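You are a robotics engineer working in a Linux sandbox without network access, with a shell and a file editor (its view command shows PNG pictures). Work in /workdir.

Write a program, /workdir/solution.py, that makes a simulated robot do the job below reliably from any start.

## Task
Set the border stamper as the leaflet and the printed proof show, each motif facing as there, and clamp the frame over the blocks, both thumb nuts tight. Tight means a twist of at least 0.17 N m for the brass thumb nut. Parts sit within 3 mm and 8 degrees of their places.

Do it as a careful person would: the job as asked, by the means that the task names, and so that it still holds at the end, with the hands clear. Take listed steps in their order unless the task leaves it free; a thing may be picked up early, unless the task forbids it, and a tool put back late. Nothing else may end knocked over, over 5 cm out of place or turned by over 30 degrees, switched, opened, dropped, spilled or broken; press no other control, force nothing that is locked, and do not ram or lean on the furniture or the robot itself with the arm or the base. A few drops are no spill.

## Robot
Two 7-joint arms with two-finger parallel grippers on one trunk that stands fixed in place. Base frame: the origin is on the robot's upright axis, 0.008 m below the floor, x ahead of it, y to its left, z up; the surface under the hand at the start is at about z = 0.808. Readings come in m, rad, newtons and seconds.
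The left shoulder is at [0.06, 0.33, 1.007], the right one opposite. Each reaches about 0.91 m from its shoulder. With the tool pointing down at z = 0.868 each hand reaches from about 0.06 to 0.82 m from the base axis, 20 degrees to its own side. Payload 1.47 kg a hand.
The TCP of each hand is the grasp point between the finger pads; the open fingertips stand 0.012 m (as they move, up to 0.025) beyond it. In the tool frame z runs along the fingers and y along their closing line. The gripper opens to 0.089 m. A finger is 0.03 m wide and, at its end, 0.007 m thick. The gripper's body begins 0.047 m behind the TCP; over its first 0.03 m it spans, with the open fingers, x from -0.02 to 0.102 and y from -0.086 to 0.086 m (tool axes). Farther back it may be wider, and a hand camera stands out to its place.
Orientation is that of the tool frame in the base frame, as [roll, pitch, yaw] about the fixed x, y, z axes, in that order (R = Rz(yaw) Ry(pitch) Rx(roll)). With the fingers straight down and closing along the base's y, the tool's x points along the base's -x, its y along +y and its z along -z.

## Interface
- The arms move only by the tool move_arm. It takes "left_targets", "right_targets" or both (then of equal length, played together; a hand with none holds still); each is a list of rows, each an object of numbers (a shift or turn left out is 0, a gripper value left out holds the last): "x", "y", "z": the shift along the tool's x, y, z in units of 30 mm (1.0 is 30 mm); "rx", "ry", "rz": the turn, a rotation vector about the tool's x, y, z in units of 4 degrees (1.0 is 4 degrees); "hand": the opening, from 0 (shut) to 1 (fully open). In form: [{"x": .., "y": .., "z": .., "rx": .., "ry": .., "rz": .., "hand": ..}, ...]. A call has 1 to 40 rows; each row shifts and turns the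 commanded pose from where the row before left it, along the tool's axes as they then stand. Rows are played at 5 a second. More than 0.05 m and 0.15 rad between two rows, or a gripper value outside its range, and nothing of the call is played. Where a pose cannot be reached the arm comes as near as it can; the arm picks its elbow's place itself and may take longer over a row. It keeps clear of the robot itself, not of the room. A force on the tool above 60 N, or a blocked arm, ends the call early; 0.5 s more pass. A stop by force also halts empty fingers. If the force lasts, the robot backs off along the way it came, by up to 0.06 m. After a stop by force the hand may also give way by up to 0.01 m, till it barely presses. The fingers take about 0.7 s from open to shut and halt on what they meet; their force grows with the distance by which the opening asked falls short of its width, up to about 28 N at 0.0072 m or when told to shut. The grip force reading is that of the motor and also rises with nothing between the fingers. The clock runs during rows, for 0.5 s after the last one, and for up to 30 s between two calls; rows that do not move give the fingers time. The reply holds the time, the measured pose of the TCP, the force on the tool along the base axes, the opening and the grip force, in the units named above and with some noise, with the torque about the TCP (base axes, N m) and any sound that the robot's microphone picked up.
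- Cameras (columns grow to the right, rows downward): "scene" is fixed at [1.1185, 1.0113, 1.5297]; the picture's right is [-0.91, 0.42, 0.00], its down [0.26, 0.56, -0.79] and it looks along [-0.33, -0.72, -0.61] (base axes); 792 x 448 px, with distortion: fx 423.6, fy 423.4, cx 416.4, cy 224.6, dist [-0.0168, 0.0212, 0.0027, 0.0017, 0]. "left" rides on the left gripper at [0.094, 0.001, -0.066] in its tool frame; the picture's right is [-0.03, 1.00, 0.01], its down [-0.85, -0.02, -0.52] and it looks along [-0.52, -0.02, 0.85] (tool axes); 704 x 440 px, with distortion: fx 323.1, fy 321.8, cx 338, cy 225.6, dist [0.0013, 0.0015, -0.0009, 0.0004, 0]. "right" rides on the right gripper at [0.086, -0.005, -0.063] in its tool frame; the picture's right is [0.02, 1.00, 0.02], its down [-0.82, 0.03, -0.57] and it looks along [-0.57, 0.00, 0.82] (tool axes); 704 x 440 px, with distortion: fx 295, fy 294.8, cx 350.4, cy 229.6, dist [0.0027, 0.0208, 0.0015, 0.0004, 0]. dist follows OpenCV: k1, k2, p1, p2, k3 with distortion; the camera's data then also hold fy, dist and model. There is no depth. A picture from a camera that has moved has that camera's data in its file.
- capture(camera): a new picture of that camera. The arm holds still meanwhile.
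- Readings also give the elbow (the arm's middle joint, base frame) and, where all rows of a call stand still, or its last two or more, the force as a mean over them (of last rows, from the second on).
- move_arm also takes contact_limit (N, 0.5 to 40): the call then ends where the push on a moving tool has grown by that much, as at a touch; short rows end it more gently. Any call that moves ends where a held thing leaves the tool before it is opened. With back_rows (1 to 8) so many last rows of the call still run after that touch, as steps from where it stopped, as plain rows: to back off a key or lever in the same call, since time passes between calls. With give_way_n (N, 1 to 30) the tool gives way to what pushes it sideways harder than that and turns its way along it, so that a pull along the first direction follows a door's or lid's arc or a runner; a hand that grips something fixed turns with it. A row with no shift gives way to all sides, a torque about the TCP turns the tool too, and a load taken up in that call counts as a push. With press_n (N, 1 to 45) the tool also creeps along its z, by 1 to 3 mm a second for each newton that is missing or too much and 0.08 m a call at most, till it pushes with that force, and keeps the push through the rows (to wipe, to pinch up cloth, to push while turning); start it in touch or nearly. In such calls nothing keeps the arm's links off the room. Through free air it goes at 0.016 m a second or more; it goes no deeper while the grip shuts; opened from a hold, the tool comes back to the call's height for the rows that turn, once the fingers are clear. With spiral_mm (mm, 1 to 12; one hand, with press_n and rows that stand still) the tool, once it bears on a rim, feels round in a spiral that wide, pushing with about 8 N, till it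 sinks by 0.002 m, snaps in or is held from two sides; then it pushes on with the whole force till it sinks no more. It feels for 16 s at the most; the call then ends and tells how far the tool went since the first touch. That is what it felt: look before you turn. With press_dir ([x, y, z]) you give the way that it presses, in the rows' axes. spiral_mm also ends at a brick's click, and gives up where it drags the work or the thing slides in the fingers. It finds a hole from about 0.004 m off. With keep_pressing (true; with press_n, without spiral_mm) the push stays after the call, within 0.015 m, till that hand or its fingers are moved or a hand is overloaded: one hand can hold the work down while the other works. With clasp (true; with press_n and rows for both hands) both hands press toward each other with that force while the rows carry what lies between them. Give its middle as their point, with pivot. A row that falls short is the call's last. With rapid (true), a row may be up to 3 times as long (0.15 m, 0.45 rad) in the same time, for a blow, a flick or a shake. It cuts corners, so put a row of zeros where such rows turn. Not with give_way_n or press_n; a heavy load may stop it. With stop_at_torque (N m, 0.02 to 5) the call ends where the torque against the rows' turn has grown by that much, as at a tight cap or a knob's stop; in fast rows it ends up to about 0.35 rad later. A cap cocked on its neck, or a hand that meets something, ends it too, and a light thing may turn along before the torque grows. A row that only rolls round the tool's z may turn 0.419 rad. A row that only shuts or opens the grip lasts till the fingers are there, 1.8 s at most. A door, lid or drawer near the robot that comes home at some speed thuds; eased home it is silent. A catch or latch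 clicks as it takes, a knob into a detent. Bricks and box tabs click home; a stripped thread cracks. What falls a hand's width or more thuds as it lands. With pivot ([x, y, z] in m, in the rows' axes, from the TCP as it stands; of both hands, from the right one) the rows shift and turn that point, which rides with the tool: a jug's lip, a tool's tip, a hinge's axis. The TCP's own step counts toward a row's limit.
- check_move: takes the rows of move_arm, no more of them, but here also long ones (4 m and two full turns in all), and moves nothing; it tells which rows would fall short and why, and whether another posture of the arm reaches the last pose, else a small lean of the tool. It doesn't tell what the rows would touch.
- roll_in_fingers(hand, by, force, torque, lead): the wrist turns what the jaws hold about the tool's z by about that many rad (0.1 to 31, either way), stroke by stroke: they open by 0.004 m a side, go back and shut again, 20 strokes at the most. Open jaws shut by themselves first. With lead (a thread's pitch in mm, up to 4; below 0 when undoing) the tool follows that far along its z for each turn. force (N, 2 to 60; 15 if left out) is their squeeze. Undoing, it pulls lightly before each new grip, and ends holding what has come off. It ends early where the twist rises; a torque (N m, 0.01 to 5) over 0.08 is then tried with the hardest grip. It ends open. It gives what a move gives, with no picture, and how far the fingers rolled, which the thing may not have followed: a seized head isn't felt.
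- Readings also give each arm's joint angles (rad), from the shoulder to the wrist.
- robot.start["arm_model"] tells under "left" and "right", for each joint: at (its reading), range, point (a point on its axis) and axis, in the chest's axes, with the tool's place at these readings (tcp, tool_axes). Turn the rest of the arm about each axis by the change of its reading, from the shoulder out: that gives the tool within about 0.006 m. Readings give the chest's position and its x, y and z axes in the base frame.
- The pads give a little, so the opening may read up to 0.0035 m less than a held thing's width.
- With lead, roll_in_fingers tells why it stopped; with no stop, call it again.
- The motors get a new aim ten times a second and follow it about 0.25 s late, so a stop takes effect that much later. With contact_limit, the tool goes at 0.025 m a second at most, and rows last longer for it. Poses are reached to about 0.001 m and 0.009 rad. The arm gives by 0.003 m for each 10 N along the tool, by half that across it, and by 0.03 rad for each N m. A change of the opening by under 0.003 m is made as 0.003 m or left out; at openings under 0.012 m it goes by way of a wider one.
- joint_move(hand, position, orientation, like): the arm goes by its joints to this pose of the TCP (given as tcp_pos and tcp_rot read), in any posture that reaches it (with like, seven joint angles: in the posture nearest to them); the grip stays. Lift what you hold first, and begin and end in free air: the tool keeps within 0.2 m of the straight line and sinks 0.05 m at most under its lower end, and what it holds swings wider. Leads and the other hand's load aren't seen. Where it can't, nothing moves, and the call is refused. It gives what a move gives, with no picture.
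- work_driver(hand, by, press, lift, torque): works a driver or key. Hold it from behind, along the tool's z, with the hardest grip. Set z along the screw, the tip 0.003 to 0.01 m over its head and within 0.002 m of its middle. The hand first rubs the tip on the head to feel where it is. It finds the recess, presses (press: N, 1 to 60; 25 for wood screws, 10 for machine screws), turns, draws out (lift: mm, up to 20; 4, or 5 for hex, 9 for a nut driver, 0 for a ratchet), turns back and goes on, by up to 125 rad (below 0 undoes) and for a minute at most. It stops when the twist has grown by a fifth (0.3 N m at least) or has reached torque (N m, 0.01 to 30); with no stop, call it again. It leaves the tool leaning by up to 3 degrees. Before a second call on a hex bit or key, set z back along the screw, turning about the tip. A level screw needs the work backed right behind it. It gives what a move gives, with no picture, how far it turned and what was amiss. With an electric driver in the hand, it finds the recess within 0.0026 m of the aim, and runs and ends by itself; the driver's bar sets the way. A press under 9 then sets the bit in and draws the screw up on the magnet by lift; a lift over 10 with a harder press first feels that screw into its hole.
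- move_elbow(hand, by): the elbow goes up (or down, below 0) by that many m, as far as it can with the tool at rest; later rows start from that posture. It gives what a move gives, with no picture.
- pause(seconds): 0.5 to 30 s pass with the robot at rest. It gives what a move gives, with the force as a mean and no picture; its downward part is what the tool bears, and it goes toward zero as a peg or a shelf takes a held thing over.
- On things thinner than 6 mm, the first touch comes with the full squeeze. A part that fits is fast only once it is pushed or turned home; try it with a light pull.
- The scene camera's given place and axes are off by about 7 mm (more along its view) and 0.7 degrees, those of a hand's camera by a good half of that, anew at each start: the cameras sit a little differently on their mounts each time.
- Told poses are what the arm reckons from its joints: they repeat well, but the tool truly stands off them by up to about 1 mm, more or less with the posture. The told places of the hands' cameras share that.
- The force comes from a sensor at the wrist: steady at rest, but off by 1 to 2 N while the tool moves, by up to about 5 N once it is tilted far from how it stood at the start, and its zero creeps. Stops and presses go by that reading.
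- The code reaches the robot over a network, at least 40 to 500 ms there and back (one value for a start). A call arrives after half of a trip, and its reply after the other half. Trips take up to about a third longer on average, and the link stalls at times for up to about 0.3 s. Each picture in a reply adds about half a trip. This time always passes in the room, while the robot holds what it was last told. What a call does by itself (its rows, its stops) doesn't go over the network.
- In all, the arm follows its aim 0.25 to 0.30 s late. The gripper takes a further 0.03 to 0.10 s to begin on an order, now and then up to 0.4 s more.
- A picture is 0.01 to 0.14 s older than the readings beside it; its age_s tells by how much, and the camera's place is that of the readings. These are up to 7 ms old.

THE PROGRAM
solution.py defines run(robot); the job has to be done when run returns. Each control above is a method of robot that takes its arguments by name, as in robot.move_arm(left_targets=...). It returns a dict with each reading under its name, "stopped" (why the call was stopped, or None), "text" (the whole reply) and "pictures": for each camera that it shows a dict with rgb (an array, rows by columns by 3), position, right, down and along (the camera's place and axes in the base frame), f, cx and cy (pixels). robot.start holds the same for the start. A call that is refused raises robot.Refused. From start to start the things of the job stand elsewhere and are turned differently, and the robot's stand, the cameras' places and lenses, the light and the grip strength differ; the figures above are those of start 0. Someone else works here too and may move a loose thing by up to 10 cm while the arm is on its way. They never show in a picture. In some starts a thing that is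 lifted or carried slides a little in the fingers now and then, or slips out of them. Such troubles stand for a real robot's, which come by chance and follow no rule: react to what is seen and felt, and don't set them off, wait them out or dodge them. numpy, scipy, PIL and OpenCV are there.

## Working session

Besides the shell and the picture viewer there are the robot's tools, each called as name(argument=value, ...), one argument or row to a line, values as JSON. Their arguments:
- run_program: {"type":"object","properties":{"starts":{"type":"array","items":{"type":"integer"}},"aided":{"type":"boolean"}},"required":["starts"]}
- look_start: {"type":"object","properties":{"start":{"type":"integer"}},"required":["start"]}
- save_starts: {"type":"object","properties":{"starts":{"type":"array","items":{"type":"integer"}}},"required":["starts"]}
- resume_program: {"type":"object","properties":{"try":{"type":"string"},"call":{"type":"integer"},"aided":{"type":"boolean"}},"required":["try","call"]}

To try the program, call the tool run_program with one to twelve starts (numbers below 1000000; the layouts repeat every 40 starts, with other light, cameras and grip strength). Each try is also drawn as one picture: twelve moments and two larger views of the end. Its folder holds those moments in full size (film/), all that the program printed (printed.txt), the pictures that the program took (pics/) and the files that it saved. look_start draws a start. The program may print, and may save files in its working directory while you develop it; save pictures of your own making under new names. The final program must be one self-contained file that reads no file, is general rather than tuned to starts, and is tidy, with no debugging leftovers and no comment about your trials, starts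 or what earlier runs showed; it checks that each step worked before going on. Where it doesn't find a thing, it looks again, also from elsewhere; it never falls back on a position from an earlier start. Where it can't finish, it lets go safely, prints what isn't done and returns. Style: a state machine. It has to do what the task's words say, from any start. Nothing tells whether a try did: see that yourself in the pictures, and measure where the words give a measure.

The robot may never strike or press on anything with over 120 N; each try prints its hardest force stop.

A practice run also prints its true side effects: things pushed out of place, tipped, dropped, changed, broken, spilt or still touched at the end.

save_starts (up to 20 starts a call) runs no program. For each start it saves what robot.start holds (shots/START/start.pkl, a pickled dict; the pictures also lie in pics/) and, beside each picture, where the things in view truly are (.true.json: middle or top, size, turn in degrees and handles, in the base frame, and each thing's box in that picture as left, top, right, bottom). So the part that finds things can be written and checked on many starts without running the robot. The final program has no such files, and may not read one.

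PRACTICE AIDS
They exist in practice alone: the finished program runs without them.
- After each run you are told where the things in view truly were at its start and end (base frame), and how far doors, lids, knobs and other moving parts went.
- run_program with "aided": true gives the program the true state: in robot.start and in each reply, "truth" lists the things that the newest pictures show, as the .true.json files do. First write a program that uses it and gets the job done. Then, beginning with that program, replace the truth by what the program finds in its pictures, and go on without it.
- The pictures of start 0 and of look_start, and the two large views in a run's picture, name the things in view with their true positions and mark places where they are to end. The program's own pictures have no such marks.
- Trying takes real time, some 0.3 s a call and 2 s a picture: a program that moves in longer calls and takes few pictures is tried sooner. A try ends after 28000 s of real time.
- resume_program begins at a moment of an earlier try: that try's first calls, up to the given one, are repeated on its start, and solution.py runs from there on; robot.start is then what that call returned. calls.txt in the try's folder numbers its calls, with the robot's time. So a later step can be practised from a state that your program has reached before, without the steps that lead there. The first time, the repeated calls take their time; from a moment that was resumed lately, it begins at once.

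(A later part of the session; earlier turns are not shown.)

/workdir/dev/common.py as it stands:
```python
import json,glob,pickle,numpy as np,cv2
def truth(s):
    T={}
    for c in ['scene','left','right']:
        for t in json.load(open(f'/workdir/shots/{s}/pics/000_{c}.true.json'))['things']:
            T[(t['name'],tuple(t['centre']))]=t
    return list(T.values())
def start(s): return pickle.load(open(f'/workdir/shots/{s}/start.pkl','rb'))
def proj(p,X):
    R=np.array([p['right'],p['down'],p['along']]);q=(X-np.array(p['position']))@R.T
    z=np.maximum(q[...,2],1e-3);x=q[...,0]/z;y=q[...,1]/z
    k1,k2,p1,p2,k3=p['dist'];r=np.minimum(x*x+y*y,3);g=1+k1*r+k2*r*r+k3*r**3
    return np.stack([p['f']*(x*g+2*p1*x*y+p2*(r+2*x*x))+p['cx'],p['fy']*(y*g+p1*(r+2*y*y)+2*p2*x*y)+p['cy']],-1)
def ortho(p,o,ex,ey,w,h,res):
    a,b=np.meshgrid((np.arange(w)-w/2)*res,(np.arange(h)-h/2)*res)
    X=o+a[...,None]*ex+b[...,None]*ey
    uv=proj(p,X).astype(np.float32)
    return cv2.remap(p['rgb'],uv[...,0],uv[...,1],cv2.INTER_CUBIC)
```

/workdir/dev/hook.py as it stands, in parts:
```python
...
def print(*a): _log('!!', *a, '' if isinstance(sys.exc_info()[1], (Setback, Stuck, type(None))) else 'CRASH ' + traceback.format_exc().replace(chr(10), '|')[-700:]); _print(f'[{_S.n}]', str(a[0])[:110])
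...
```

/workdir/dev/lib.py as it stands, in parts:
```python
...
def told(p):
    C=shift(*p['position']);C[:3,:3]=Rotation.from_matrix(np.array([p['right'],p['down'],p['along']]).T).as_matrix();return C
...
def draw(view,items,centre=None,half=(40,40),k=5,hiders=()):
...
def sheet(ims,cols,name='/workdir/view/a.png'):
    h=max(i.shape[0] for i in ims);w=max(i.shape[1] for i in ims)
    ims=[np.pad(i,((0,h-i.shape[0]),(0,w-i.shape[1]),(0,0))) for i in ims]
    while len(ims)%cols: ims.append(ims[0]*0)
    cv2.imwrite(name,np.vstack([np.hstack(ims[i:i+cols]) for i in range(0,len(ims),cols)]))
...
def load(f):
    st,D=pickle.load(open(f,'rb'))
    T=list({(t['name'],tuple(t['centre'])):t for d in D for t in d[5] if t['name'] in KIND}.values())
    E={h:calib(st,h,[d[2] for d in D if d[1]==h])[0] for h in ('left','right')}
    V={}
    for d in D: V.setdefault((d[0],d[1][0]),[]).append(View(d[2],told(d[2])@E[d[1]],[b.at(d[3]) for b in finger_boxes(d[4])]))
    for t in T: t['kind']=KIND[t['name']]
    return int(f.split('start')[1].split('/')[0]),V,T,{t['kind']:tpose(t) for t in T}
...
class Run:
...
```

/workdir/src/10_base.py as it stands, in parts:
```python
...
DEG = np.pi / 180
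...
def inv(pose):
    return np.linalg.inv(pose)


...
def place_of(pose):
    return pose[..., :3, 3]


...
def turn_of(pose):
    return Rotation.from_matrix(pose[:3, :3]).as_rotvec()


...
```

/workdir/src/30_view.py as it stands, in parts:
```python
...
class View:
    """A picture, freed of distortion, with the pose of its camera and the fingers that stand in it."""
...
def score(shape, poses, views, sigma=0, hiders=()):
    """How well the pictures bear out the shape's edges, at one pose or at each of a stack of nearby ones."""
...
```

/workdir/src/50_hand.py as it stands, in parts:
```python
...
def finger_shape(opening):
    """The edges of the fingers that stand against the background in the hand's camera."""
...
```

```bash
cd /workdir; cat dev/lib.py; cat dev/hook.py; cat src/30_view.py
```

```text
import glob,pickle,time,sys,json
from common import truth,start
for _f in sorted(glob.glob('/workdir/src/*.py')): exec(compile(open(_f).read(),_f,'exec'))
np.set_printoptions(precision=4,suppress=True,linewidth=170)
def told(p):
    C=shift(*p['position']);C[:3,:3]=Rotation.from_matrix(np.array([p['right'],p['down'],p['along']]).T).as_matrix();return C
KIND={'green leaf block':'leaf','blue flower block':'flower','yellow diamond block':'diamond','red heart block':'heart','brass thumb nut':'nut','stamper bed':'bed','clamp frame':'frame','proof board':'proof','block board':'board'}
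def tpose(t): return flat_pose(np.array(t['centre'])-Z*t['size'][2]/2,t['yaw']*DEG)
def draw(view,items,centre=None,half=(40,40),k=5,hiders=()):
    c=np.rint(view.project(centre)).astype(int) if centre is not None else np.array([352,220])
    o=c-half
    M=np.array([[k,0,-o[0]*k],[0,k,-o[1]*k]],float)
    im=cv2.warpAffine((255*view.image**.7).astype(np.uint8),M,(int(2*half[0]*k),int(2*half[1]*k)),flags=cv2.INTER_CUBIC)[...,::-1].copy()
    for sh,pose in items:
        px,n,seen=view.edges(sh,pose);seen&=view.shows(apply(pose,sh.points),hiders)
        for p in px[seen]: cv2.circle(im,tuple(np.rint((p-o)*k*4).astype(int)),4 if k>1.5 else 2,(255,0,255),-1,cv2.LINE_AA,2)
    return im
def sheet(ims,cols,name='/workdir/view/a.png'):
    h=max(i.shape[0] for i in ims);w=max(i.shape[1] for i in ims)
    ims=[np.pad(i,((0,h-i.shape[0]),(0,w-i.shape[1]),(0,0))) for i in ims]
    while len(ims)%cols: ims.append(ims[0]*0)
    cv2.imwrite(name,np.vstack([np.hstack(ims[i:i+cols]) for i in range(0,len(ims),cols)]))
def show(P): return f"({P[0,3]*1e3:.1f} {P[1,3]*1e3:.1f} {P[2,3]*1e3:.1f} yaw {yaw_of(P)/DEG:.1f} tilt {tilt_of(P)/DEG:.1f})"
def tool(st,h): return shift(*st[h+'_tcp_pos'])@turn(Rotation.from_euler('xyz',st[h+'_tcp_rot']).as_rotvec())
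def calib(st,h,pics=()):
    p=dict(st['pictures'][h]);M=inv(tool(st,h))@told(p);p['rgb']=np.mean([p['rgb']]+[q['rgb'] for q in pics],0)
    v=[View(p,M)];sh=finger_shape(st[h+'_grip_width'])
    q=refine(sh,search(sh,np.eye(4),v,leeway(4,4),sigmas=(6,4,3,2,1.4,1,0,0)),v,leeway(3,3,.25,.25))
    return inv(M)@inv(q)@M,score(sh,q,v),v[0],sh,q
SETS=sorted(glob.glob('/workdir/runs/01[12]_start*/data.pkl'),key=lambda f:int(f.split('start')[1].split('/')[0]))
def load(f):
    st,D=pickle.load(open(f,'rb'))
    T=list({(t['name'],tuple(t['centre'])):t for d in D for t in d[5] if t['name'] in KIND}.values())
    E={h:calib(st,h,[d[2] for d in D if d[1]==h])[0] for h in ('left','right')}
    V={}
    for d in D: V.setdefault((d[0],d[1][0]),[]).append(View(d[2],told(d[2])@E[d[1]],[b.at(d[3]) for b in finger_boxes(d[4])]))
    for t in T: t['kind']=KIND[t['name']]
    return int(f.split('start')[1].split('/')[0]),V,T,{t['kind']:tpose(t) for t in T}
class Fake:
    def __init__(s,st): s.start=st
def bench_of(T):
    K={KIND[t['name']]:t for t in T if t['name'] in KIND}
    b=Bench(Thing('bed',tpose(K['bed'])))
    b.frame=Thing('frame',tpose(K['frame']));b.board=Box.slab(*K['board']['size'][:2],0,BOARD_TOP).at(at_height(tpose(K['board']),b.home[2,3]))
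    b.proof=Box.slab(.35,.105,0,BOARD_TOP).at(at_height(tpose(K['proof']),b.home[2,3]) if 'proof' in K else b.at(.01,-.12)@turn(Z*.06))
    b.loose=[Thing(KIND[t['name']],tpose(t)) for t in T if KIND.get(t['name']) in list(MOTIFS)+['nut']]
    for t in T:
        if t['name']=='filling cup': b.cup=np.array(t['centre'])-Z*.0475
    return b

def rich(o):
    if isinstance(o, tuple) and len(o) == 2 and isinstance(o[0], str) and o[0][0] == '@':
        x = object.__new__(globals()[o[0][1:]]); vars(x).update(rich(o[1])); return x
    if isinstance(o, list): return [rich(v) for v in o]
    if type(o) is dict: return {k: rich(v) for k, v in o.items()}
    return o
class Run:
    def __init__(s,d):
        s.d=D=f'/workdir/runs/{d}/';s.looks=pickle.load(open(D+'looks.pkl','rb'));s.pics=sorted(glob.glob(D+'pics/*.png'),key=lambda f:int(f.split('/')[-1].split('_')[0]))[-len(s.looks):]
        s.snaps=pickle.load(open(D+'snap.pkl','rb')) if glob.glob(D+'snap.pkl') else {}
    def view(s,n):
        L=s.looks[n-1];f=s.pics[n-1];p=json.load(open(f[:-3]+'json'));p['rgb']=cv2.imread(f)[...,::-1]
        return View(p,L['pose']@L['mount'],placed(finger_boxes(L['opening']),L['pose']))
    def snap(s,call): return rich(pickle.loads(s.snaps[max(k for k in s.snaps if k<=call)]))
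    def bench(s,n): return s.snap(s.looks[n-1]['n']-1)['bench']


# ======== practice log
import pickle, time, traceback
np.set_printoptions(precision=1, suppress=True, linewidth=200)
_KIND = {'green leaf block':'leaf','blue flower block':'flower','yellow diamond block':'diamond','red heart block':'heart','brass thumb nut':'nut','stamper bed':'bed','clamp frame':'frame','proof board':'proof','block board':'board'}
_H = {'bed': .035, 'frame': .008, 'nut': .0145}
class _Spy:
    def __init__(s, r): s.r = r; s.start = r.start; s.Refused = r.Refused; s.n = 0; s.truth = []; s.t = 0; s.pics = 0
    def __getattr__(s, k):
        def f(**a):
            s.n += 1
            o = getattr(s.r, k)(**a)
            s.t = o.get('time', s.t)
            if 'left_joint angles' in o:
                with open('joints.txt', 'a') as f: _print(s.n, *[x for h in ('left', 'right') for x in list(o[h + '_joint angles']) + list(o[h + '_tcp_pos'])], file=f)
            for l in o.get('text', '').split(chr(10)):
                if 'leant' in l or 'sound' in l or 'thud' in l: _log('  NOTE', l[:150])
            if k == 'move_elbow': _log('  elbow', a['hand'], o[a['hand'] + '_elbow'], o['stopped'])
            if k == 'capture': s.truth = o.get('truth') or []; s.pics += 1
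            if k == 'roll_in_fingers': _log('  roll', o['stopped'], o.get('fingers rolled'), 'z', o[a['hand'] + '_tcp_pos'][2], o['text'][-200:].replace(chr(10), '|') if o['stopped'] else '')
            elif 'press_n' in a: _log('  press', str(o['stopped'])[30:80], [o[h + '_tcp_pos'][2] for h in ('left', 'right')])
            elif o.get('stopped') and 'contact_limit' not in a: _log('  STOP', o['stopped'])
            return o
        return f
_print = print
def _log(*a):
    with open('log.txt', 'a') as f: _print(f'[{_S.n} p{_S.pics} {_S.t:.0f}s]', *a, file=f)
import sys
def print(*a): _log('!!', *a, '' if isinstance(sys.exc_info()[1], (Setback, Stuck, type(None))) else 'CRASH ' + traceback.format_exc().replace(chr(10), '|')[-700:]); _print(f'[{_S.n}]', str(a[0])[:110])
def _show(P): return f"({P[0,3]*1e3:.1f} {P[1,3]*1e3:.1f} {P[2,3]*1e3:.1f} y{yaw_of(P)/DEG:.1f} t{tilt_of(P)/DEG:.1f})"
def _err(kind, pose):
    c = apply(pose, Z * _H.get(kind, .023) / 2)
    T = [t for t in _S.truth if _KIND.get(t['name']) == kind]
    if not T: return ''
    t = min(T, key=lambda t: np.linalg.norm(t['centre'] - c)); m = 360 / SYMMETRY.get(kind, 2)
    return f"err{(c - t['centre']) * 1e3} y{(yaw_of(pose) / DEG - t['yaw'] + m / 2) % m - m / 2:.1f} t{t['tilt']}"
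def _wrap(cls, name, after):
    f = getattr(cls, name)
    def g(self, *a, **k):
        r = f(self, *a, **k); after(self, r, *a, **k); return r
    setattr(cls, name, g)
def _rel(w, P): return _show(inv(w.bench.home) @ P)
_wrap(Worker, 'confirm', lambda w, r, t, v: _log('  confirm', w.hand.name, t.kind, _rel(w, t.pose), f'{t.fit:.2f}', _err(t.kind, t.pose)))
_wrap(Worker, 'measure_bed', lambda w, r, *a: _log('  bed', r, _rel(w, w.bench.bed.pose), f'{w.bench.bed.fit:.2f}', _err('bed', w.bench.bed.pose)))
_wrap(Worker, 'measure_load', lambda w, r, v: _log('  load', _show(w.hand.load.pose), _err(w.hand.load.kind, w.hand.pose @ w.hand.load.pose)))
for _m in ('press_in', 'slip_on'): _wrap(Worker, _m, lambda w, r, seated, *a: _log('  FIT', r, w.hand.name, w.hand.load.kind, 'tool off', place_of(inv(seated) @ w.hand.pose) * 1e3, 'lean', round(180 - tilt_of(w.hand.pose) / DEG), 'head', round(yaw_of(inv(w.bench.bed.pose) @ w.hand.pose) / DEG)))
_wrap(Hand, 'untwist', lambda h, r: _log('  UNTWIST', h.name, h.read('joint angles')))
Job.MOST_SETBACKS = 4
_wrap(Worker, 'let_go', lambda w, r, *a: w.hand.read('gripper_force') > 1 and _log('  EMPTYFORCE', w.hand.read('gripper_force')))
_wrap(Worker, 'close_on', lambda w, r, t, g: _log('  held', t.kind, f'{w.hand.opening*1e3:.1f}', w.hand.read('gripper_force'), _show(w.hand.load.pose)))
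_wrap(Worker, 'put_down', lambda w, r, p: _log('  put', _rel(w, p)))
_wrap(Worker, 'note_parts', lambda w, r, *a: _log('  parts', *[f'{p.kind}{_rel(w, p.pose)}{p.fit:.2f}' for p in w.bench.loose]))
_wrap(Hand, 'feel', lambda h, r, *a, **k: _log('    feel', r, (place_of(h.pose) - place_of(a[-1])) * 1e3, f'{yaw_of(inv(a[-1]) @ h.pose) / DEG:.2f}', h.read('contact_force')))
_wrap(Planner, 'work_place', lambda p, r: _log('  place', r is not None and _rel(p, r), 'board', _rel(p, p.bench.board.pose), 'cup', p.bench.cup is not None and apply(inv(p.bench.home), p.bench.cup) * 1e3))
_move = Hand.move
def _moved(h, *goals, **k):
    try: _move(h, *goals, **k)
    except Setback:
        _log('  SHORT', h.name, _show(h.pose), 'goal', _show(goals[-1]), 'n', len(goals), 'joints', h.read('joint angles').tolist(), 'elbow', h.read('elbow') * 1e3, [l for l in h.reading['text'].split(chr(10)) if not l.startswith(('left_', 'right_', 'chest', 'time'))]); raise
Hand.move = _moved
_sits = sits
def sits(part, seat):
    r = _sits(part, seat); _log('  sits', r, part.kind, _show(inv(seat) @ part.pose), f'{part.fit:.2f}', _err(part.kind, part.pose)); return r
_LOOKS = []
def _looked(h, v):
    _LOOKS.append(dict(n=_S.n, hand=h.name, pose=h.pose, mount=h.mount, opening=h.opening, truth=_S.truth, load=h.load and (h.load.kind, h.load.pose.copy())))
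    pickle.dump(_LOOKS, open('looks.pkl', 'wb'))
_wrap(Hand, 'look', _looked)
def _plain(o):
    if isinstance(o, (Thing, Box, Bench)): return ('@' + type(o).__name__, {k: _plain(v) for k, v in vars(o).items()})
    if isinstance(o, list): return [_plain(v) for v in o]
    if type(o) is dict: return {k: _plain(v) for k, v in o.items()}
    return o
def _rich(o):
    if isinstance(o, tuple) and len(o) == 2 and isinstance(o[0], str) and o[0][0] == '@':
        x = object.__new__(globals()[o[0][1:]]); vars(x).update(_rich(o[1])); return x
    if isinstance(o, list): return [_rich(v) for v in o]
    if type(o) is dict: return {k: _rich(v) for k, v in o.items()}
    return o
_step = Job.step; _SNAP = {}
def _logged(j, state):
    _log(state.name, f'cpu {time.process_time():.0f}')
    if j.bench:
        _SNAP[_S.n] = pickle.dumps(_plain(dict(state=state.name, bench=j.bench, active=j.hands.index(j.worker.hand), mounts=[h.mount for h in j.hands], loads=[h.load for h in j.hands],
            job={k: v for k, v in vars(j).items() if k not in ('find_bed', 'robot', 'hands', 'bench', 'worker', 'planner', 'interrupted', 'setbacks')})))
        pickle.dump(_SNAP, open('snap.pkl', 'wb'))
    if state.name == globals().get('_UNTIL'): return State.END
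    return _step(j, state)
Job.step = _logged
def run(robot):
    global _S
    _S = _Spy(robot)
    if '_START' in globals():
        _S.start = dict(_S.pause(seconds=0.5), **_START)
    else:
        _st = dict(arm_model=robot.start['arm_model'], pictures={h: {k: np.array(v).tolist() for k, v in p.items() if k != 'rgb'} for h, p in robot.start['pictures'].items()})
        globals()['_START'] = _st
    pickle.dump(globals()['_START'], open('start.pkl', 'wb'))
    j = Job(_S)
    try:
        if '_RESUME' in globals():
            d = _rich(pickle.loads(_RESUME)); vars(j).update(d['job']); j.bench = d['bench']; j.worker = Worker(j.hands, j.bench); j.planner = j.worker.planner
            j.worker.hand = j.hands[d['active']]
            for h, m, l in zip(j.hands, d['mounts'], d['loads']): h.mount, h.load, h.finger_pictures = m, l, h.finger_pictures * 4
            j.find_bed = lambda: State[d['state']]
            if '_experiment' in globals(): return _experiment(j)
        j.run()
    except Exception as e: _log(traceback.format_exc()); _print('CRASH', repr(e)[:150], [f.name for f in traceback.extract_tb(e.__traceback__)][-4:])
    _log('end', f'cpu {time.process_time():.0f}')
# ---------------------------------------------------------------- pictures, and fitting shapes to them

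def blur(image, sigma):
    return cv2.GaussianBlur(image, (0, 0), sigma)


class View:
    """A picture, freed of distortion, with the pose of its camera and the fingers that stand in it."""

    def __init__(self, picture, camera, fingers=()):
        self.camera, self.fingers = camera, list(fingers)
        self.focal, self.centre = np.array([picture["f"], picture["fy"]]), np.array([picture["cx"], picture["cy"]])
        lens = np.r_[np.c_[np.diag(self.focal), self.centre], [Z]]
        size = picture["rgb"].shape[1::-1]
        source = cv2.initUndistortRectifyMap(lens, np.array(picture["dist"]), None, lens, size, cv2.CV_32FC2)[0]
        self.image = cv2.remap(np.float32(picture["rgb"]) / 255, source, None, cv2.INTER_CUBIC,
                               borderMode=cv2.BORDER_REPLICATE).clip(0, 1)
        self.framed = np.float32(((source > 3) & (source < np.subtract(size, 4))).all(-1))
        self.free = self.framed.copy()
        for box in self.fingers:
            outline = cv2.convexHull(np.int32(self.project(box.corners())))
            cv2.fillConvexPoly(self.free, outline, 0)
            cv2.polylines(self.free, [outline], True, 0, 7)
        self.field = edge_field(self.image)
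        self._blurred = {0: self.field}

    def project(self, points):
        local = apply(inv(self.camera), points)
        return local[..., :2] / np.maximum(local[..., 2:], 0.005) * self.focal + self.centre

    @staticmethod
    def sample(layer, pixels):
        spots = np.float32(pixels).clip(-9, 9999).reshape(len(np.atleast_2d(pixels)), -1, 2)
        return cv2.remap(layer, spots, None, cv2.INTER_LINEAR).reshape(pixels.shape[:-1] + layer.shape[2:])

    def shows(self, points, hiders=()):
        """Which points are in the picture and behind neither the fingers nor the other boxes."""
        seen = self.sample(self.framed, self.project(points)) > 0.9
        for box in self.fingers + list(hiders):
            seen &= ~box.hides(points, place_of(self.camera))
        return seen

    def edges(self, shape, poses):
        """Pixels and normals of a shape's edge samples, and which of them the shape leaves in sight."""
        local = inv(self.camera) @ poses
        points, ways = apply(local, shape.points), shape.ways @ np.swapaxes(local[..., :3, :3], -1, -2)
        flat = points[..., :2] / np.maximum(points[..., 2:], 0.005)
        normals = unit(ways[..., :2] - flat * ways[..., 2:])[..., ::-1] * (1, -1)
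        return flat * self.focal + self.centre, normals, shape.shown(-points @ local[..., :3, :3])

    def agreement(self, pixels, normals, sigma=0):
        """From 1 where the picture has an edge with that normal to -1 where it has one across it."""
        if sigma not in self._blurred:
            self._blurred[sigma] = blur(self.field, sigma)
        return dot(self.sample(self._blurred[sigma], pixels), doubled(normals))


def doubled(normals):
    """Directions by twice their angle, so that opposite ones are the same."""
    x, y = normals[..., 0], normals[..., 1]
    return np.stack([x * x - y * y, 2 * x * y], -1)


def channels(image):
    """Brightness and two colour differences, which are weighted up."""
    return image @ np.float32([[0.33, 0.33, 0.33], [1, -1, 0], [0.5, 0.5, -1]]).T


def edge_field(image):
    """The doubled normal of the edge at each pixel, as long as the edge stands out from those around."""
    down, across = np.gradient(blur(channels(np.sqrt(image + 0.03)), 0.7), axis=(0, 1))
    strength = (across ** 2 + down ** 2).sum(-1)
    around = 0.5 * strength + blur(strength, 2.0) + 0.006 ** 2
    return doubled(np.stack([across, down], -1)).sum(2) / around[..., None]


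def score(shape, poses, views, sigma=0, hiders=()):
    """How well the pictures bear out the shape's edges, at one pose or at each of a stack of nearby ones."""
    total, count = 0.0, 1e-6
    points = apply(poses.reshape(-1, 4, 4)[0], shape.points)
    for view in views:
        pixels, normals, seen = view.edges(shape, poses)
        seen = seen & view.shows(points, hiders)
        total = total + (view.agreement(pixels, normals, sigma) * seen).sum(-1)
        count = count + seen.sum(-1)
    return total / np.sqrt(count)


def likeness(shape, pose, views, hiders=()):
    """Correlation of the shape's edges with all edges within its outline; 0 if too little of it shows."""
    sums, share = np.full(3, 1e-9), 0.0
    for view in views:
        pixels, normals, seen = view.edges(shape, pose)
        shown = view.shows(apply(pose, shape.points), hiders)
        in_sight = (seen & shown).sum() / np.clip(seen.sum(), 1, 200)    # of a long thing, one end is enough
        if in_sight < 0.1:
            continue
        inside, outline = np.zeros(view.free.shape, np.uint8), cv2.convexHull(np.int32(pixels[seen & shown] + 0.5))
        cv2.polylines(cv2.fillConvexPoly(inside, outline, 1), [outline], True, 1, 3)
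        rows, columns = np.nonzero(inside)
        spots = np.c_[columns, rows]
        nearest = np.flatnonzero(seen)[cKDTree(pixels[seen]).query(spots)[1]]
        drawn = doubled(normals[nearest]) * np.exp(-dot(spots - pixels[nearest], normals[nearest]) ** 2 / 4)[:, None]
        drawn, found = drawn[shown[nearest]], view.field[rows, columns][shown[nearest]]
        sums += (drawn * found).sum(), (drawn ** 2).sum(), (found ** 2).sum()
        share += in_sight
    return sums[0] / np.sqrt(sums[1] * max(sums[2], 0.5 * sums[1])) * min(share / 0.2, 1)


def nudged(poses, steps, middle):
    """Poses shifted along their own axes and turned about a point of theirs, by six numbers each."""
    steps = np.atleast_2d(steps)
    moves = np.tile(np.eye(4), (len(steps), 1, 1))
    moves[:, :3, :3] = Rotation.from_rotvec(steps[:, 3:]).as_matrix()
    moves[:, :3, 3] = steps[:, :3] + middle - moves[:, :3, :3] @ middle
    return poses @ moves


def search(shape, seeds, views, spread, hiders=(), sigmas=(3, 2, 2, 1.4, 1, 1, 0, 0)):
    """The best pose near the seeds, by keeping the best of ever finer random steps."""
    chance = np.random.default_rng(0)
    poses = np.array(seeds).reshape(-1, 4, 4)
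    for level, sigma in enumerate(sigmas):
        parents = poses[np.arange(max(300, 2 * len(poses))) % len(poses)]
        steps = chance.normal(size=(len(parents), 6)) * spread * 0.68 ** level
        poses = np.r_[poses, nudged(parents, steps, shape.middle)]
        poses = poses[np.argsort(-score(shape, poses, views, sigma, hiders))[:40 // (level + 1)]]
    return poses[0]


def edge_offsets(view, pixels, normals, reach):
    """How far along its normal the nearest clear edge lies from each pixel, and how clear it is."""
    steps = np.arange(-reach - 1, reach + 1.1, 0.5)
    spots = pixels[:, None] + steps[:, None] * normals[:, None]
    along = normals[:, None, ::-1] * (1, -1)
    profile = channels(sum(view.sample(view.image, spots + side * along) for side in (-1, 0, 1)) / 3)
    slope = np.linalg.norm(ndimage.gaussian_filter1d(profile, 1.0, axis=1, order=1, mode="nearest"), axis=-1)
    before, here, after = slope[:, :-2], slope[:, 1:-1], slope[:, 2:]
    merit = np.sqrt(here) * (here >= np.maximum(before, after)) * np.exp(-(steps[1:-1] / reach) ** 2)
    best = np.arange(len(pixels)), merit.argmax(1)
    fine = (after - before)[best] / np.maximum((2 * here - before - after)[best], 1e-9) / 4
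    offsets = steps[1:-1][best[1]] + fine.clip(-0.5, 0.5)
    clear = view.agreement(pixels + offsets[:, None] * normals, normals).clip(0, 1)
    return offsets, clear ** 2 * (merit[best] > 0)


def refine(shape, expected, views, spread, hiders=()):
    """Draws the shape's edges onto those in the pictures; spread tells how far it may be off the expected pose."""
    pose, trust = expected, 1 / np.maximum(spread, 1e-6) ** 2
    for reach in (3, 2.5, 2, 1.5, 1.5, 1.5):
        off = shift(*-shape.middle) @ inv(expected) @ pose @ shift(*shape.middle)
        matrix, pull = np.diag(trust), -trust * np.r_[place_of(off), turn_of(off)]
        probes = apply(nudged(pose, np.eye(6) * 1e-5, shape.middle), shape.points)
        for view in views:
            pixels, normals, seen = view.edges(shape, pose)
            seen &= view.shows(probes[0], hiders)
            if seen.any():
                offsets, weights = edge_offsets(view, pixels[seen], normals[seen], reach)
                slopes = dot(view.project(probes[:, seen]) - pixels[seen], normals[seen]) / 1e-5
                weighted = slopes * weights / (1 + (2 * offsets / reach) ** 2)
                matrix, pull = matrix + weighted @ slopes.T, pull + weighted @ offsets
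        pose = nudged(pose, np.linalg.solve(matrix, pull), shape.middle)[0]
    return pose


def leeway(across=0.0, up=0.0, tilt=0.0, spin=0.0):
    """How far a pose may be off, in millimetres and degrees."""
    return np.array([across * MM, across * MM, up * MM, tilt * DEG, tilt * DEG, spin * DEG])
```

```bash
cd /workdir; cat src/90_job.py; cat src/60_bench.py
```

```text
# ---------------------------------------------------------------- the job

class State(enum.Enum):
    """Each state is run by the method of Job with its name in small letters, which gives the next state."""
    FIND_BED = enum.auto()
    SURVEY = enum.auto()
    STOW_FRAME = enum.auto()
    READ_PROOF = enum.auto()
    COUNT_PARTS = enum.auto()
    CLEAR_LANE = enum.auto()
    CHECK_LANE = enum.auto()
    PULL_BED = enum.auto()
    SET_BLOCK = enum.auto()
    CHECK_BLOCKS = enum.auto()
    PUT_FRAME = enum.auto()
    PUT_NUT = enum.auto()
    TIGHTEN_NUT = enum.auto()
    RETURN_BED = enum.auto()
    RECOVER = enum.auto()
    WITHDRAW = enum.auto()
    END = enum.auto()


class Job:
    """The state machine.

    The bed's far stud lies out of reach or hard by the leaflet, and the bed is too heavy to carry. So it is slid
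    across the block board for the work, and slid back at the end. What is mounted on it is kept in bench.mounted:
    blocks under the number of their pocket, the frame under its name, nuts under the place of their stud.
    """
    MOST_SETBACKS, MOST_STEPS = 10, 250
    NEAR_FRAME = (State.STOW_FRAME, State.READ_PROOF, State.PULL_BED, State.PUT_FRAME)
    LOOKOUTS = ((0.42, 0.5, 0), (0.58, 0.3, 0), (0.55, 0.1, -0.3))
    SEARCH_GRID = ((0.45, 0.04), (0.26, 0.04), (0.42, -0.16), (0.24, -0.15), (0.56, -0.1), (0.08, -0.14),
                   (0.08, 0.06), (0.36, 0.13))

    def __init__(self, robot):
        self.robot = robot
        self.hands = [Hand(robot, "left"), Hand(robot, "right")]
        self.bench = self.worker = self.planner = None
        self.row, self.work_place, self.tight = [], None, set()
        self.interrupted, self.setbacks = None, collections.Counter()

    def run(self):
        state = State.FIND_BED
        for steps in itertools.count():
            if state is State.END:
                break
            state = self.step(state if steps < self.MOST_STEPS else State.WITHDRAW)
        undone = [what for _, what in self.undone()]
        print("Not done: " + "; ".join(undone) + "." if undone else "The stamper is set and clamped.")

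    def step(self, state):
        """Runs one state. Whatever goes wrong in it, be it a refused call, leads to recovery or to a safe end."""
        try:
            return getattr(self, state.name.lower())()
        except Exception as trouble:
            print(f"{state.name}: {trouble}")
            stage = tuple(self.undone())
            self.setbacks[stage] += 1
            if state is State.WITHDRAW:
                return State.END
            if isinstance(trouble, Stuck) or self.setbacks[stage] > self.MOST_SETBACKS:
                return State.WITHDRAW
            if state in (State.FIND_BED, State.SURVEY):
                return State.FIND_BED
            if state is not State.RECOVER:
                self.interrupted = state
            return State.RECOVER

    def bed_is_at(self, pose):
        return pose is not None and np.less(gap(self.bench.bed.pose, pose), (25 * MM, 8 * DEG)).all()

    def undone(self):
        """What is left to do, in its order: the state that begins on it, and a description."""
        mounted = self.bench.mounted if self.bench else {}
        empty = sum(pocket not in mounted for pocket in range(len(POCKETS)))
        away = self.bench and not self.bed_is_at(self.bench.home)
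        steps = [(not self.row, State.READ_PROOF, "proof not read"),
                 (empty, State.SET_BLOCK, f"{empty} of the blocks not set"),
                 ("frame" not in mounted, State.CHECK_BLOCKS, "frame not put on"),
                 (len(self.tight) < 2, State.PUT_NUT, f"{2 - len(self.tight)} of the nuts not tight"),
                 (away, State.RETURN_BED, "stamper not back in its place")]
        return [(state, what) for left, state, what in steps if left]

    def onward(self):
        """The state that takes up what is left to do."""
        if self.row and len(self.tight) < 2 and not self.bed_is_at(self.work_place):
            return State.CLEAR_LANE
        return next((state for state, _ in self.undone()), State.WITHDRAW)

    # ---- finding everything

    def find_bed(self):
        left, right = self.hands
        for pose in (tool_pose((0.4, -0.33, 1.18), yaw_of(right.pose)), right.ready, right.rest):
            right.move(pose, opening=OPEN)
            right.look()    # tells how its camera sits
        left.move(tool_pose((0.4, 0.33, 1.18), yaw_of(left.pose)))
        views = []
        for x, y, heading in self.LOOKOUTS:
            left.move(tool_pose((x, y, 1.2), heading, 0.7), opening=OPEN)
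            views.append(left.look())
        bed = best(find_long(SHAPES["bed"], views[k:] + views[:k], shift(x + 0.07, y, TABLE_HEIGHT + BED_TOP),
                             0.8, 1.0, leeway(5, 8, 0, 1)) for k, (x, y, _) in enumerate(self.LOOKOUTS))
        if bed.fit < LEAST_FIT:
            raise Setback("the bed is not in sight")
        bed.pose = bed.pose @ turn(Z * np.pi * (place_of(bed.pose) @ bed.pose[:3, 1] < 0))
        self.bench = Bench(bed)
        self.worker = Worker(self.hands, self.bench)
        self.planner = self.worker.planner
        return State.SURVEY

    def survey(self):
        bench, worker = self.bench, self.worker
        views = worker.look_round(place_of(bench.at(0, -0.07)))
        bench.frame = find_long(SHAPES["frame"], views, bench.at(0, -0.08, 24 * MM), 0.6, 0.55, leeway(4, 5, 2, 1))
        if bench.frame.fit < LEAST_FIT:
            bench.frame = worker.find_again(SHAPES["frame"], place_of(bench.at(0.1, -0.1)))
        if not worker.measure_bed(views, leeway(4, 5, 0, 1)):
            raise Setback("the bed is not where it seemed to be")
        bench.home = levelled(bench.bed.pose)
        size = np.array([PROOF_LENGTH, PROOF_WIDTH])
        bench.proof, proof_contrast = find_board(views, bench.at(0, -0.12), size - 3 * MM, size + 3 * MM)
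        beside = [view for x in (0.29, 0.47) for view in worker.look_round(place_of(bench.at(x, -0.05)))]
        bench.board, contrast = find_board(beside, bench.at(0.33, -0.07), (0.18, 0.14), (0.28, 0.23))
        if min(contrast, proof_contrast) < 0.25:
            raise Setback("one of the boards is not in sight")
        bench.edge = find_edge(views + beside, bench.home, bench.boards)
        table_end = bench.edge @ shift(0.565, 0.345, CUP_TOP)
        bench.cup = find_cup(worker.look_round(place_of(table_end)), table_end)
        worker.note_parts(beside, place_of(bench.at(0.38, -0.07)), 0.5)
        return State.STOW_FRAME

    def stow_frame(self):
        """The frame goes onto its rests, where it covers neither bed nor proof."""
        frame, worker = self.bench.frame, self.worker
        rests = self.planner.rests(frame)
        if not any(np.less(gap(frame.pose, rest.pose), (12 * MM, 4 * DEG)).all() for rest in rests):
            worker.carry(frame, lambda: self.planner.transfer(frame, rests, worker.hand))
        return State.COUNT_PARTS if self.row else State.READ_PROOF

    def read_proof(self):
        proof = self.bench.proof
        for x, count in ((0, 2), (0.04, 3), (-0.04, 3)):
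            row = read_proof(self.worker.look_round(apply(proof.pose, (x, -0.02, 0)), count=count), proof)
            if len(row) == len(POCKETS):
                self.row = row
                return State.COUNT_PARTS
        raise Setback("the proof cannot be read")

    def wanted(self):
        return collections.Counter([kind for kind, _ in self.row] + ["nut", "nut"])

    def count_parts(self):
        """Looks at doubtful parts from near, then all over the table, till every part is known."""
        bench = self.bench
        surplus = bench.stock() - self.wanted()
        doubtful = sorted((part for part in bench.loose if part.kind in surplus), key=lambda part: part.fit)
        looks = [(part.middle, CLOSE) for part in doubtful]
        for spot, fineness in looks + [(place_of(bench.at(x, y)), WIDE) for x, y in self.SEARCH_GRID]:
            if self.wanted() - bench.stock():
                self.worker.scan(spot, fineness)
        return self.onward()

    # ---- bringing the bed within reach

    def unset(self):
        """The blocks that are yet to be set, by the numbers of their pockets and posed in the bed's axes."""
        return {pocket: Thing(kind, flat_pose((POCKETS[pocket], 0, POCKET_FLOOR), quarters * np.pi / 2))
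                for pocket, (kind, quarters) in enumerate(self.row) if pocket not in self.bench.mounted}

    def lane(self):
        """The way that the bed has yet to go."""
        if self.work_place is None:
            self.work_place = self.planner.work_place()
        if self.work_place is None:
            raise Stuck("the bed cannot be brought within reach")
        return self.planner.lane(self.planner.haul(self.bench.bed.pose, self.work_place))

    def in_the_way(self):
        self.bench.weed(self.wanted())
        return self.bench.parts_in(self.bench.over_bed()) or self.bench.parts_in(self.lane())

    def clear_lane(self):
        """Blocks in the bed's way go straight into their pockets if these are within reach; other parts go aside."""
        parts = self.in_the_way()
        if not parts:
            return State.CHECK_LANE
        self.worker.clear(parts, self.lane(), self.unset())
        return State.CLEAR_LANE

    def check_lane(self):
        self.worker.scan(apply(self.work_place, 0.04 * X), WIDE)
        return State.CLEAR_LANE if self.in_the_way() else State.PULL_BED

    def pull_bed(self):
        self.worker.haul(self.work_place)
        return self.onward()

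    # ---- the leaflet's steps

    def set_block(self):
        pocket = min(self.unset())
        self.worker.fill(pocket, self.unset()[pocket])
        return self.onward()

    def check_blocks(self):
        self.worker.inspect(range(len(POCKETS)))
        return State.PUT_FRAME

    def put_frame(self):
        self.worker.measure_stowed_frame()
        if not self.worker.fill("frame", Thing("frame", shift(z=FRAME_SEAT))):
            return State.PUT_FRAME
        self.worker.inspect(["frame"])
        return State.PUT_NUT

    def put_nut(self):
        stud = next(x for x in STUDS if x not in self.tight)
        perched = stud in self.bench.mounted or self.worker.fill(stud, Thing("nut", shift(stud, 0, NUT_PERCH)))
        return State.TIGHTEN_NUT if perched else State.PUT_NUT

    def tighten_nut(self):
        stud = next(x for x in STUDS if x not in self.tight)
        self.worker.screw(stud)
        self.tight.add(stud)
        return self.onward()

    def return_bed(self):
        """Where the nuts have turned the bed out of one hand's range, it is first set straight by the other."""
        bench, planner = self.bench, self.planner
        home = bench.off_proof(bench.home)
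        direct = np.isfinite(planner.hauler(planner.haul(bench.bed.pose, home))[0])
        self.worker.haul(home if direct else self.work_place)
        return self.onward()

    # ---- trouble, and the end

    def recover(self):
        """Frees the hand and finds out anew how things lie round it; a nut that slipped may have stayed on a stud."""
        bench, worker = self.bench, self.worker
        spot = np.r_[place_of(worker.hand.pose)[:2], bench.home[2, 3]]
        worker.free_hand()
        worker.refind_bed()
        if self.interrupted is State.PUT_FRAME:
            bench.mounted.pop("frame", None)
        if self.interrupted in self.NEAR_FRAME and "frame" not in bench.mounted:
            near, bench.frame = bench.frame.middle if bench.frame else spot, None
            bench.frame = worker.find_again(SHAPES["frame"], near)
        for stud in sorted(set(STUDS) - self.tight, reverse=True) if "frame" in bench.mounted else ():
            bench.mounted.setdefault(stud, Thing("nut", shift(stud, 0, NUT_PERCH)))
            with contextlib.suppress(Setback):
                worker.inspect([stud])
        worker.scan(spot, WIDE)
        return State.STOW_FRAME if bench.frame else State.COUNT_PARTS

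    def withdraw(self):
        if self.worker:
            self.worker.free_hand(at_once=True)
            self.worker.travel(self.worker.hand, self.worker.hand.rest)
        return State.END


def run(robot):
    Job(robot).run()
# ---------------------------------------------------------------- what is known of the table

class Bench:
    """Where the things are.

    home is the pose in which the bed was found: its x runs from the leaflet towards the blocks,
    its y towards the back of the table, and its origin lies on the table top. edge is a like pose on the front edge.
    """
    TABLE = Box.slab(3, 3, -0.5, 0)
    LEAFLET = Box.slab(0.5, 0.3, 0, 0.28, x=-0.44, y=-0.09)
    KEPT_CLEAR = [Box.slab(0.5, 1, 0, 0.28, x=-0.445),            # the leaflet's side
                  Box.slab(0.7, 0.5, 0, 0.21, x=-0.15, y=0.42),   # the iron
                  Box.slab(0.7, 0.4, 0, 0.02, x=-0.15, y=0.28)]   # its pad
    SPRAYER = Box.slab(0.8, 0.5, 0, 0.21, x=0.6, y=0.64)    # all that it may take up, in the axes of the edge
    LOW_CLUTTER = Box.slab(2, 0.5, 0, 0.047, y=0.27)
    BRINK = 0.11    # what is dropped nearer than this to the edge may bounce off the table

    def __init__(self, bed):
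        self.bed, self.home = bed, levelled(bed.pose)
        self.edge = self.at(0, -0.22)    # roughly, till it is seen
        self.frame = self.proof = self.board = self.cup = None
        self.loose = []
        self.mounted = {}

    def at(self, x, y, z=0.0):
        return self.home @ shift(x, y, z)

    @property
    def boards(self):
        return [board for board in (self.proof, self.board) if board]

    @property
    def clapper(self):
        """A box round all the places, behind the block board, where the clapper may lie."""
        back = apply(inv(self.home), self.board.corners())[:, 1].max()
        return Box.slab(0.18, 0.3, 0, 0.047, x=0.46, y=back + 0.165).at(self.home)

    def level(self, points):
        """The height of the table or board under the points."""
        on_board = np.any([board.distance(points, 2) < 0 for board in self.boards], 0)
        return self.home[2, 3] + BOARD_TOP * on_board

    def inland(self, points):
        """How far the points lie from the table's front edge."""
        return apply(inv(self.edge), points)[..., 1]

    def off_proof(self, pose):
        """A pose of the bed, swung about its heel till the proof board and the frame leave room for a finger."""
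        corners = apply(pose, raised(rectangle(FINGER_WIDTH, BED_WIDTH, STUDS[1]), 0))
        beside = [(self.proof, 21 * MM)] + [(box, 28 * MM) for box in self.frame_boxes()]
        lack = max(room - box.distance(corners, 2).min() for box, room in beside)
        return pose @ shift(HEEL) @ turn(Z * np.clip(lack, 0, 28 * MM) / (STUDS[1] - HEEL)) @ shift(-HEEL)

    def stands(self, part):
        """Whether a part stands upright on the table or on a board."""
        return tilt_of(part.pose) < DEG and abs(part.pose[2, 3] - self.level(part.middle)) < MM

    def unsunk(self, part):
        """A part's pose, raised if it seems to reach into the surface under it."""
        return lifted(part.pose, max(self.level(part.points).min() - part.points[:, 2].min(), 0))

    def remember(self, thing):
        if thing.kind == "frame":
            self.frame = thing
        else:
            self.loose.append(thing)

    def forget(self, thing):
        self.loose = [part for part in self.loose if part is not thing]
        if thing is self.frame:
            self.frame = None

    def stock(self, least_fit=0.0):
        """How many parts of each kind are known, loose or mounted."""
        return collections.Counter(part.kind for part in [*self.loose, *self.mounted.values()] if part.fit >= least_fit)

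    def weed(self, wanted):
        """Forgets doubtful sightings of those kinds of which all that are wanted are known for sure."""
        lacking = wanted - self.stock(GOOD_FIT)
        self.loose = [part for part in self.loose if part.fit >= GOOD_FIT or part.kind in lacking]

    @property
    def stamper(self):
        return Stamper(self.mounted.values())

    def stamper_boxes(self):
        return placed(self.stamper.boxes, self.bed.pose)

    def on_bed(self, key):
        return Thing(self.mounted[key].kind, self.bed.pose @ self.mounted[key].pose)

    def over_bed(self):
        return [Box.slab(BED_LENGTH, BED_WIDTH - 10 * MM, BED_TOP, 0.1).at(self.bed.pose)]

    def parts_in(self, boxes):
        return [part for part in self.loose if clearance(part.boxes, boxes) < 0]

    def near_cup(self, point, reach):
        return self.cup is not None and np.linalg.norm((point - self.cup)[:2]) < reach

    def fixtures(self):
        """Boxes of all that is not to be touched, the table itself aside."""
        boxes = placed(self.KEPT_CLEAR, self.home) + [self.SPRAYER.at(self.edge)] + self.boards
        if self.proof:
            boxes += [Box.slab(10 * MM, 48 * MM, 0, REST_TOP, x, 25 * MM).at(self.proof.pose)
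                      for x in (-88 * MM, 88 * MM)]
        if self.cup is not None:
            boxes += [Box.slab(0.084, 0.036, 0, CUP_TOP).at(flat_pose(self.cup, k * np.pi / 4)) for k in range(4)]
        return boxes

    def frame_boxes(self):
        return self.frame.boxes if self.frame else []

    def lying_boxes(self, without=None):
        return [box for thing in self.loose + [self.frame] if thing and thing is not without for box in thing.boxes]

    def obstacles(self, without=None):
        stamper = [] if without is self.bed else self.stamper_boxes()
        return [self.TABLE.at(self.home)] + self.fixtures() + stamper + self.lying_boxes(without)

    def hiders(self, near, without=None):
        """Boxes that may hide something within a hand's width of a point."""
        boxes = self.stamper_boxes() + self.lying_boxes(without)
        return [box for box in boxes if 2 * MM < box.distance(near) < 0.1]

    def free_spots(self, part, shunned=()):
        """A few spots, well apart, where the part can stand with room for the fingers; each with its cost."""
        spots = apply(self.edge, raised(grid(np.arange(-0.1, 0.55, 0.006), np.arange(0.045, 0.24, 0.006)), 0))
        edges = np.array([board.distance(spots, 2) for board in self.boards])
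        flat = ((edges < -22 * MM) | (edges > 30 * MM)).all(0)
        others = [box for box in self.obstacles(part)[1:] if not any(box is board for board in self.boards)]
        room = np.min([box.distance(spots, 2) for box in [*others, *shunned, self.LOW_CLUTTER.at(self.home)]], 0)
        costs = (45 * MM - room).clip(0, None) / 0.02 + np.linalg.norm(spots - part.middle, axis=1)
        costs += 2 * np.linalg.norm(spots[:, :2] - BETWEEN_HANDS, axis=1)
        costs += (self.BRINK - self.inland(spots)).clip(0, None) / 0.05
        chosen = []
        for index in np.argsort(costs):
            apart = (np.linalg.norm(spots[chosen] - spots[index], axis=1) > 0.05).all()
            if flat[index] and room[index] > 25 * MM and apart:
                chosen.append(index)
        return [(np.r_[spots[index, :2], self.level(spots[index])], costs[index]) for index in chosen[:7]]
```

```bash
cd /workdir/dev; cat > t.py <<'E'
from lib import *
R=Run('066_start36')
print(len(R.looks), glob.glob(R.d+'pics/000*'), glob.glob(R.d+'pics/001*'))
ims=[]
for h in ('left','right'):
    idx=[i for i,L in enumerate(R.looks) if L['hand']==h]
    pics=[]
    for i in idx[:5]:
        L=R.looks[i];f=R.pics[i];p=json.load(open(f[:-3]+'json'));p['rgb']=cv2.imread(f)[...,::-1]
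        M=inv(L['pose'])@told(p);E=inv(M)@L['mount']
        print(h,i,L['opening'],place_of(E)*1e3,turn_of(E)/DEG, 'told',place_of(M)*1e3)
        pics.append(p)
    mean=dict(pics[0],rgb=np.mean([q['rgb'] for q in pics[:3]],0))
    v=View(mean,L['mount']);sh=finger_shape(L['opening'])
    print(score(sh,np.eye(4),[v]))
    for s in (-1,1):
        ims.append(draw(v,[(sh,np.eye(4))],np.array([0,s*.046,.005]),(60,50),5))
sheet(ims,2)
E
timeout 200 python t.py; cd ..; dev/lg 066_start36 1 60 170
```

```text
56 ['/workdir/runs/066_start36/pics/000_scene.png', '/workdir/runs/066_start36/pics/000_left.json', '/workdir/runs/066_start36/pics/000_left.png', '/workdir/runs/066_start36/pics/000_scene.json', '/workdir/runs/066_start36/pics/000_right.png', '/workdir/runs/066_start36/pics/000_right.json'] []
left 3 0.0888 [5.1589 2.1485 1.862 ] [-0.2087 -0.011   0.21  ] told [ 88.9144  -2.7127 -65.6705]
left 4 0.0888 [5.3051 2.1552 1.8572] [-0.2586 -0.0265  0.221 ] told [ 88.8818  -2.8717 -65.6773]
left 5 0.0888 [5.0152 2.2083 2.0109] [-0.1732 -0.0091  0.1476] told [ 89.0139  -2.5978 -65.7326]
left 6 0.0888 [5.233  2.4064 1.9379] [-0.2004  0.0022  0.1592] told [ 89.1285  -2.8319 -65.5807]
left 7 0.0888 [5.0106 2.2699 2.1167] [-0.1689  0.0302  0.1063] told [ 89.1293  -2.5906 -65.7859]
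8.751881449224788
right 0 0.0888 [-2.1075 -1.6172 -0.763 ] [-0.0565  0.0965 -0.011 ] told [ 94.1695   1.864  -62.6822]
right 1 0.0888 [-2.1043 -1.5635 -0.7485] [-0.1288  0.1327  0.0357] told [ 94.25     1.8505 -62.6681]
right 2 0.0888 [-1.9884 -1.5307 -0.8446] [-0.1289  0.0783  0.0442] told [ 94.2354   1.7313 -62.5837]
right 28 0.0317 [-2.2508 -1.6545 -0.894 ] [-0.0774  0.09    0.1071] told [ 94.1013   1.9936 -62.5977]
right 29 0.0201 [-1.9605 -1.9479 -0.9993] [-0.2002  0.0244  0.0265] told [ 93.7995   1.6988 -62.6692]
2.3854454055704943
[9 p2] elbow right [-0.076, -0.2969, 1.2701] None
[13 p3] elbow left [0.0009, 0.3819, 1.294] None
[22 p6] SURVEY cpu 27
[27 p7] elbow left [0.193, 0.3864, 1.2668] None
[32 p9] bed True (-1.4 0.7 -4.2 y0.1 t0.0) 0.65 err[ 2.4 1.6 -3.3] y0.3 t0
[59 p18] parts nut(539.5 -119.3 0.0 y118.5 t0.0)0.90 nut(512.7 6.3 0.0 y9.3 t0.0)0.90 diamond(293.2 -18.3 8.0 y-175.4 t0.0)0.79 leaf(280.2 -160.5 0.0 y-117.1 t0.0)0.76 di
[59 p18] STOW_FRAME cpu 65
```

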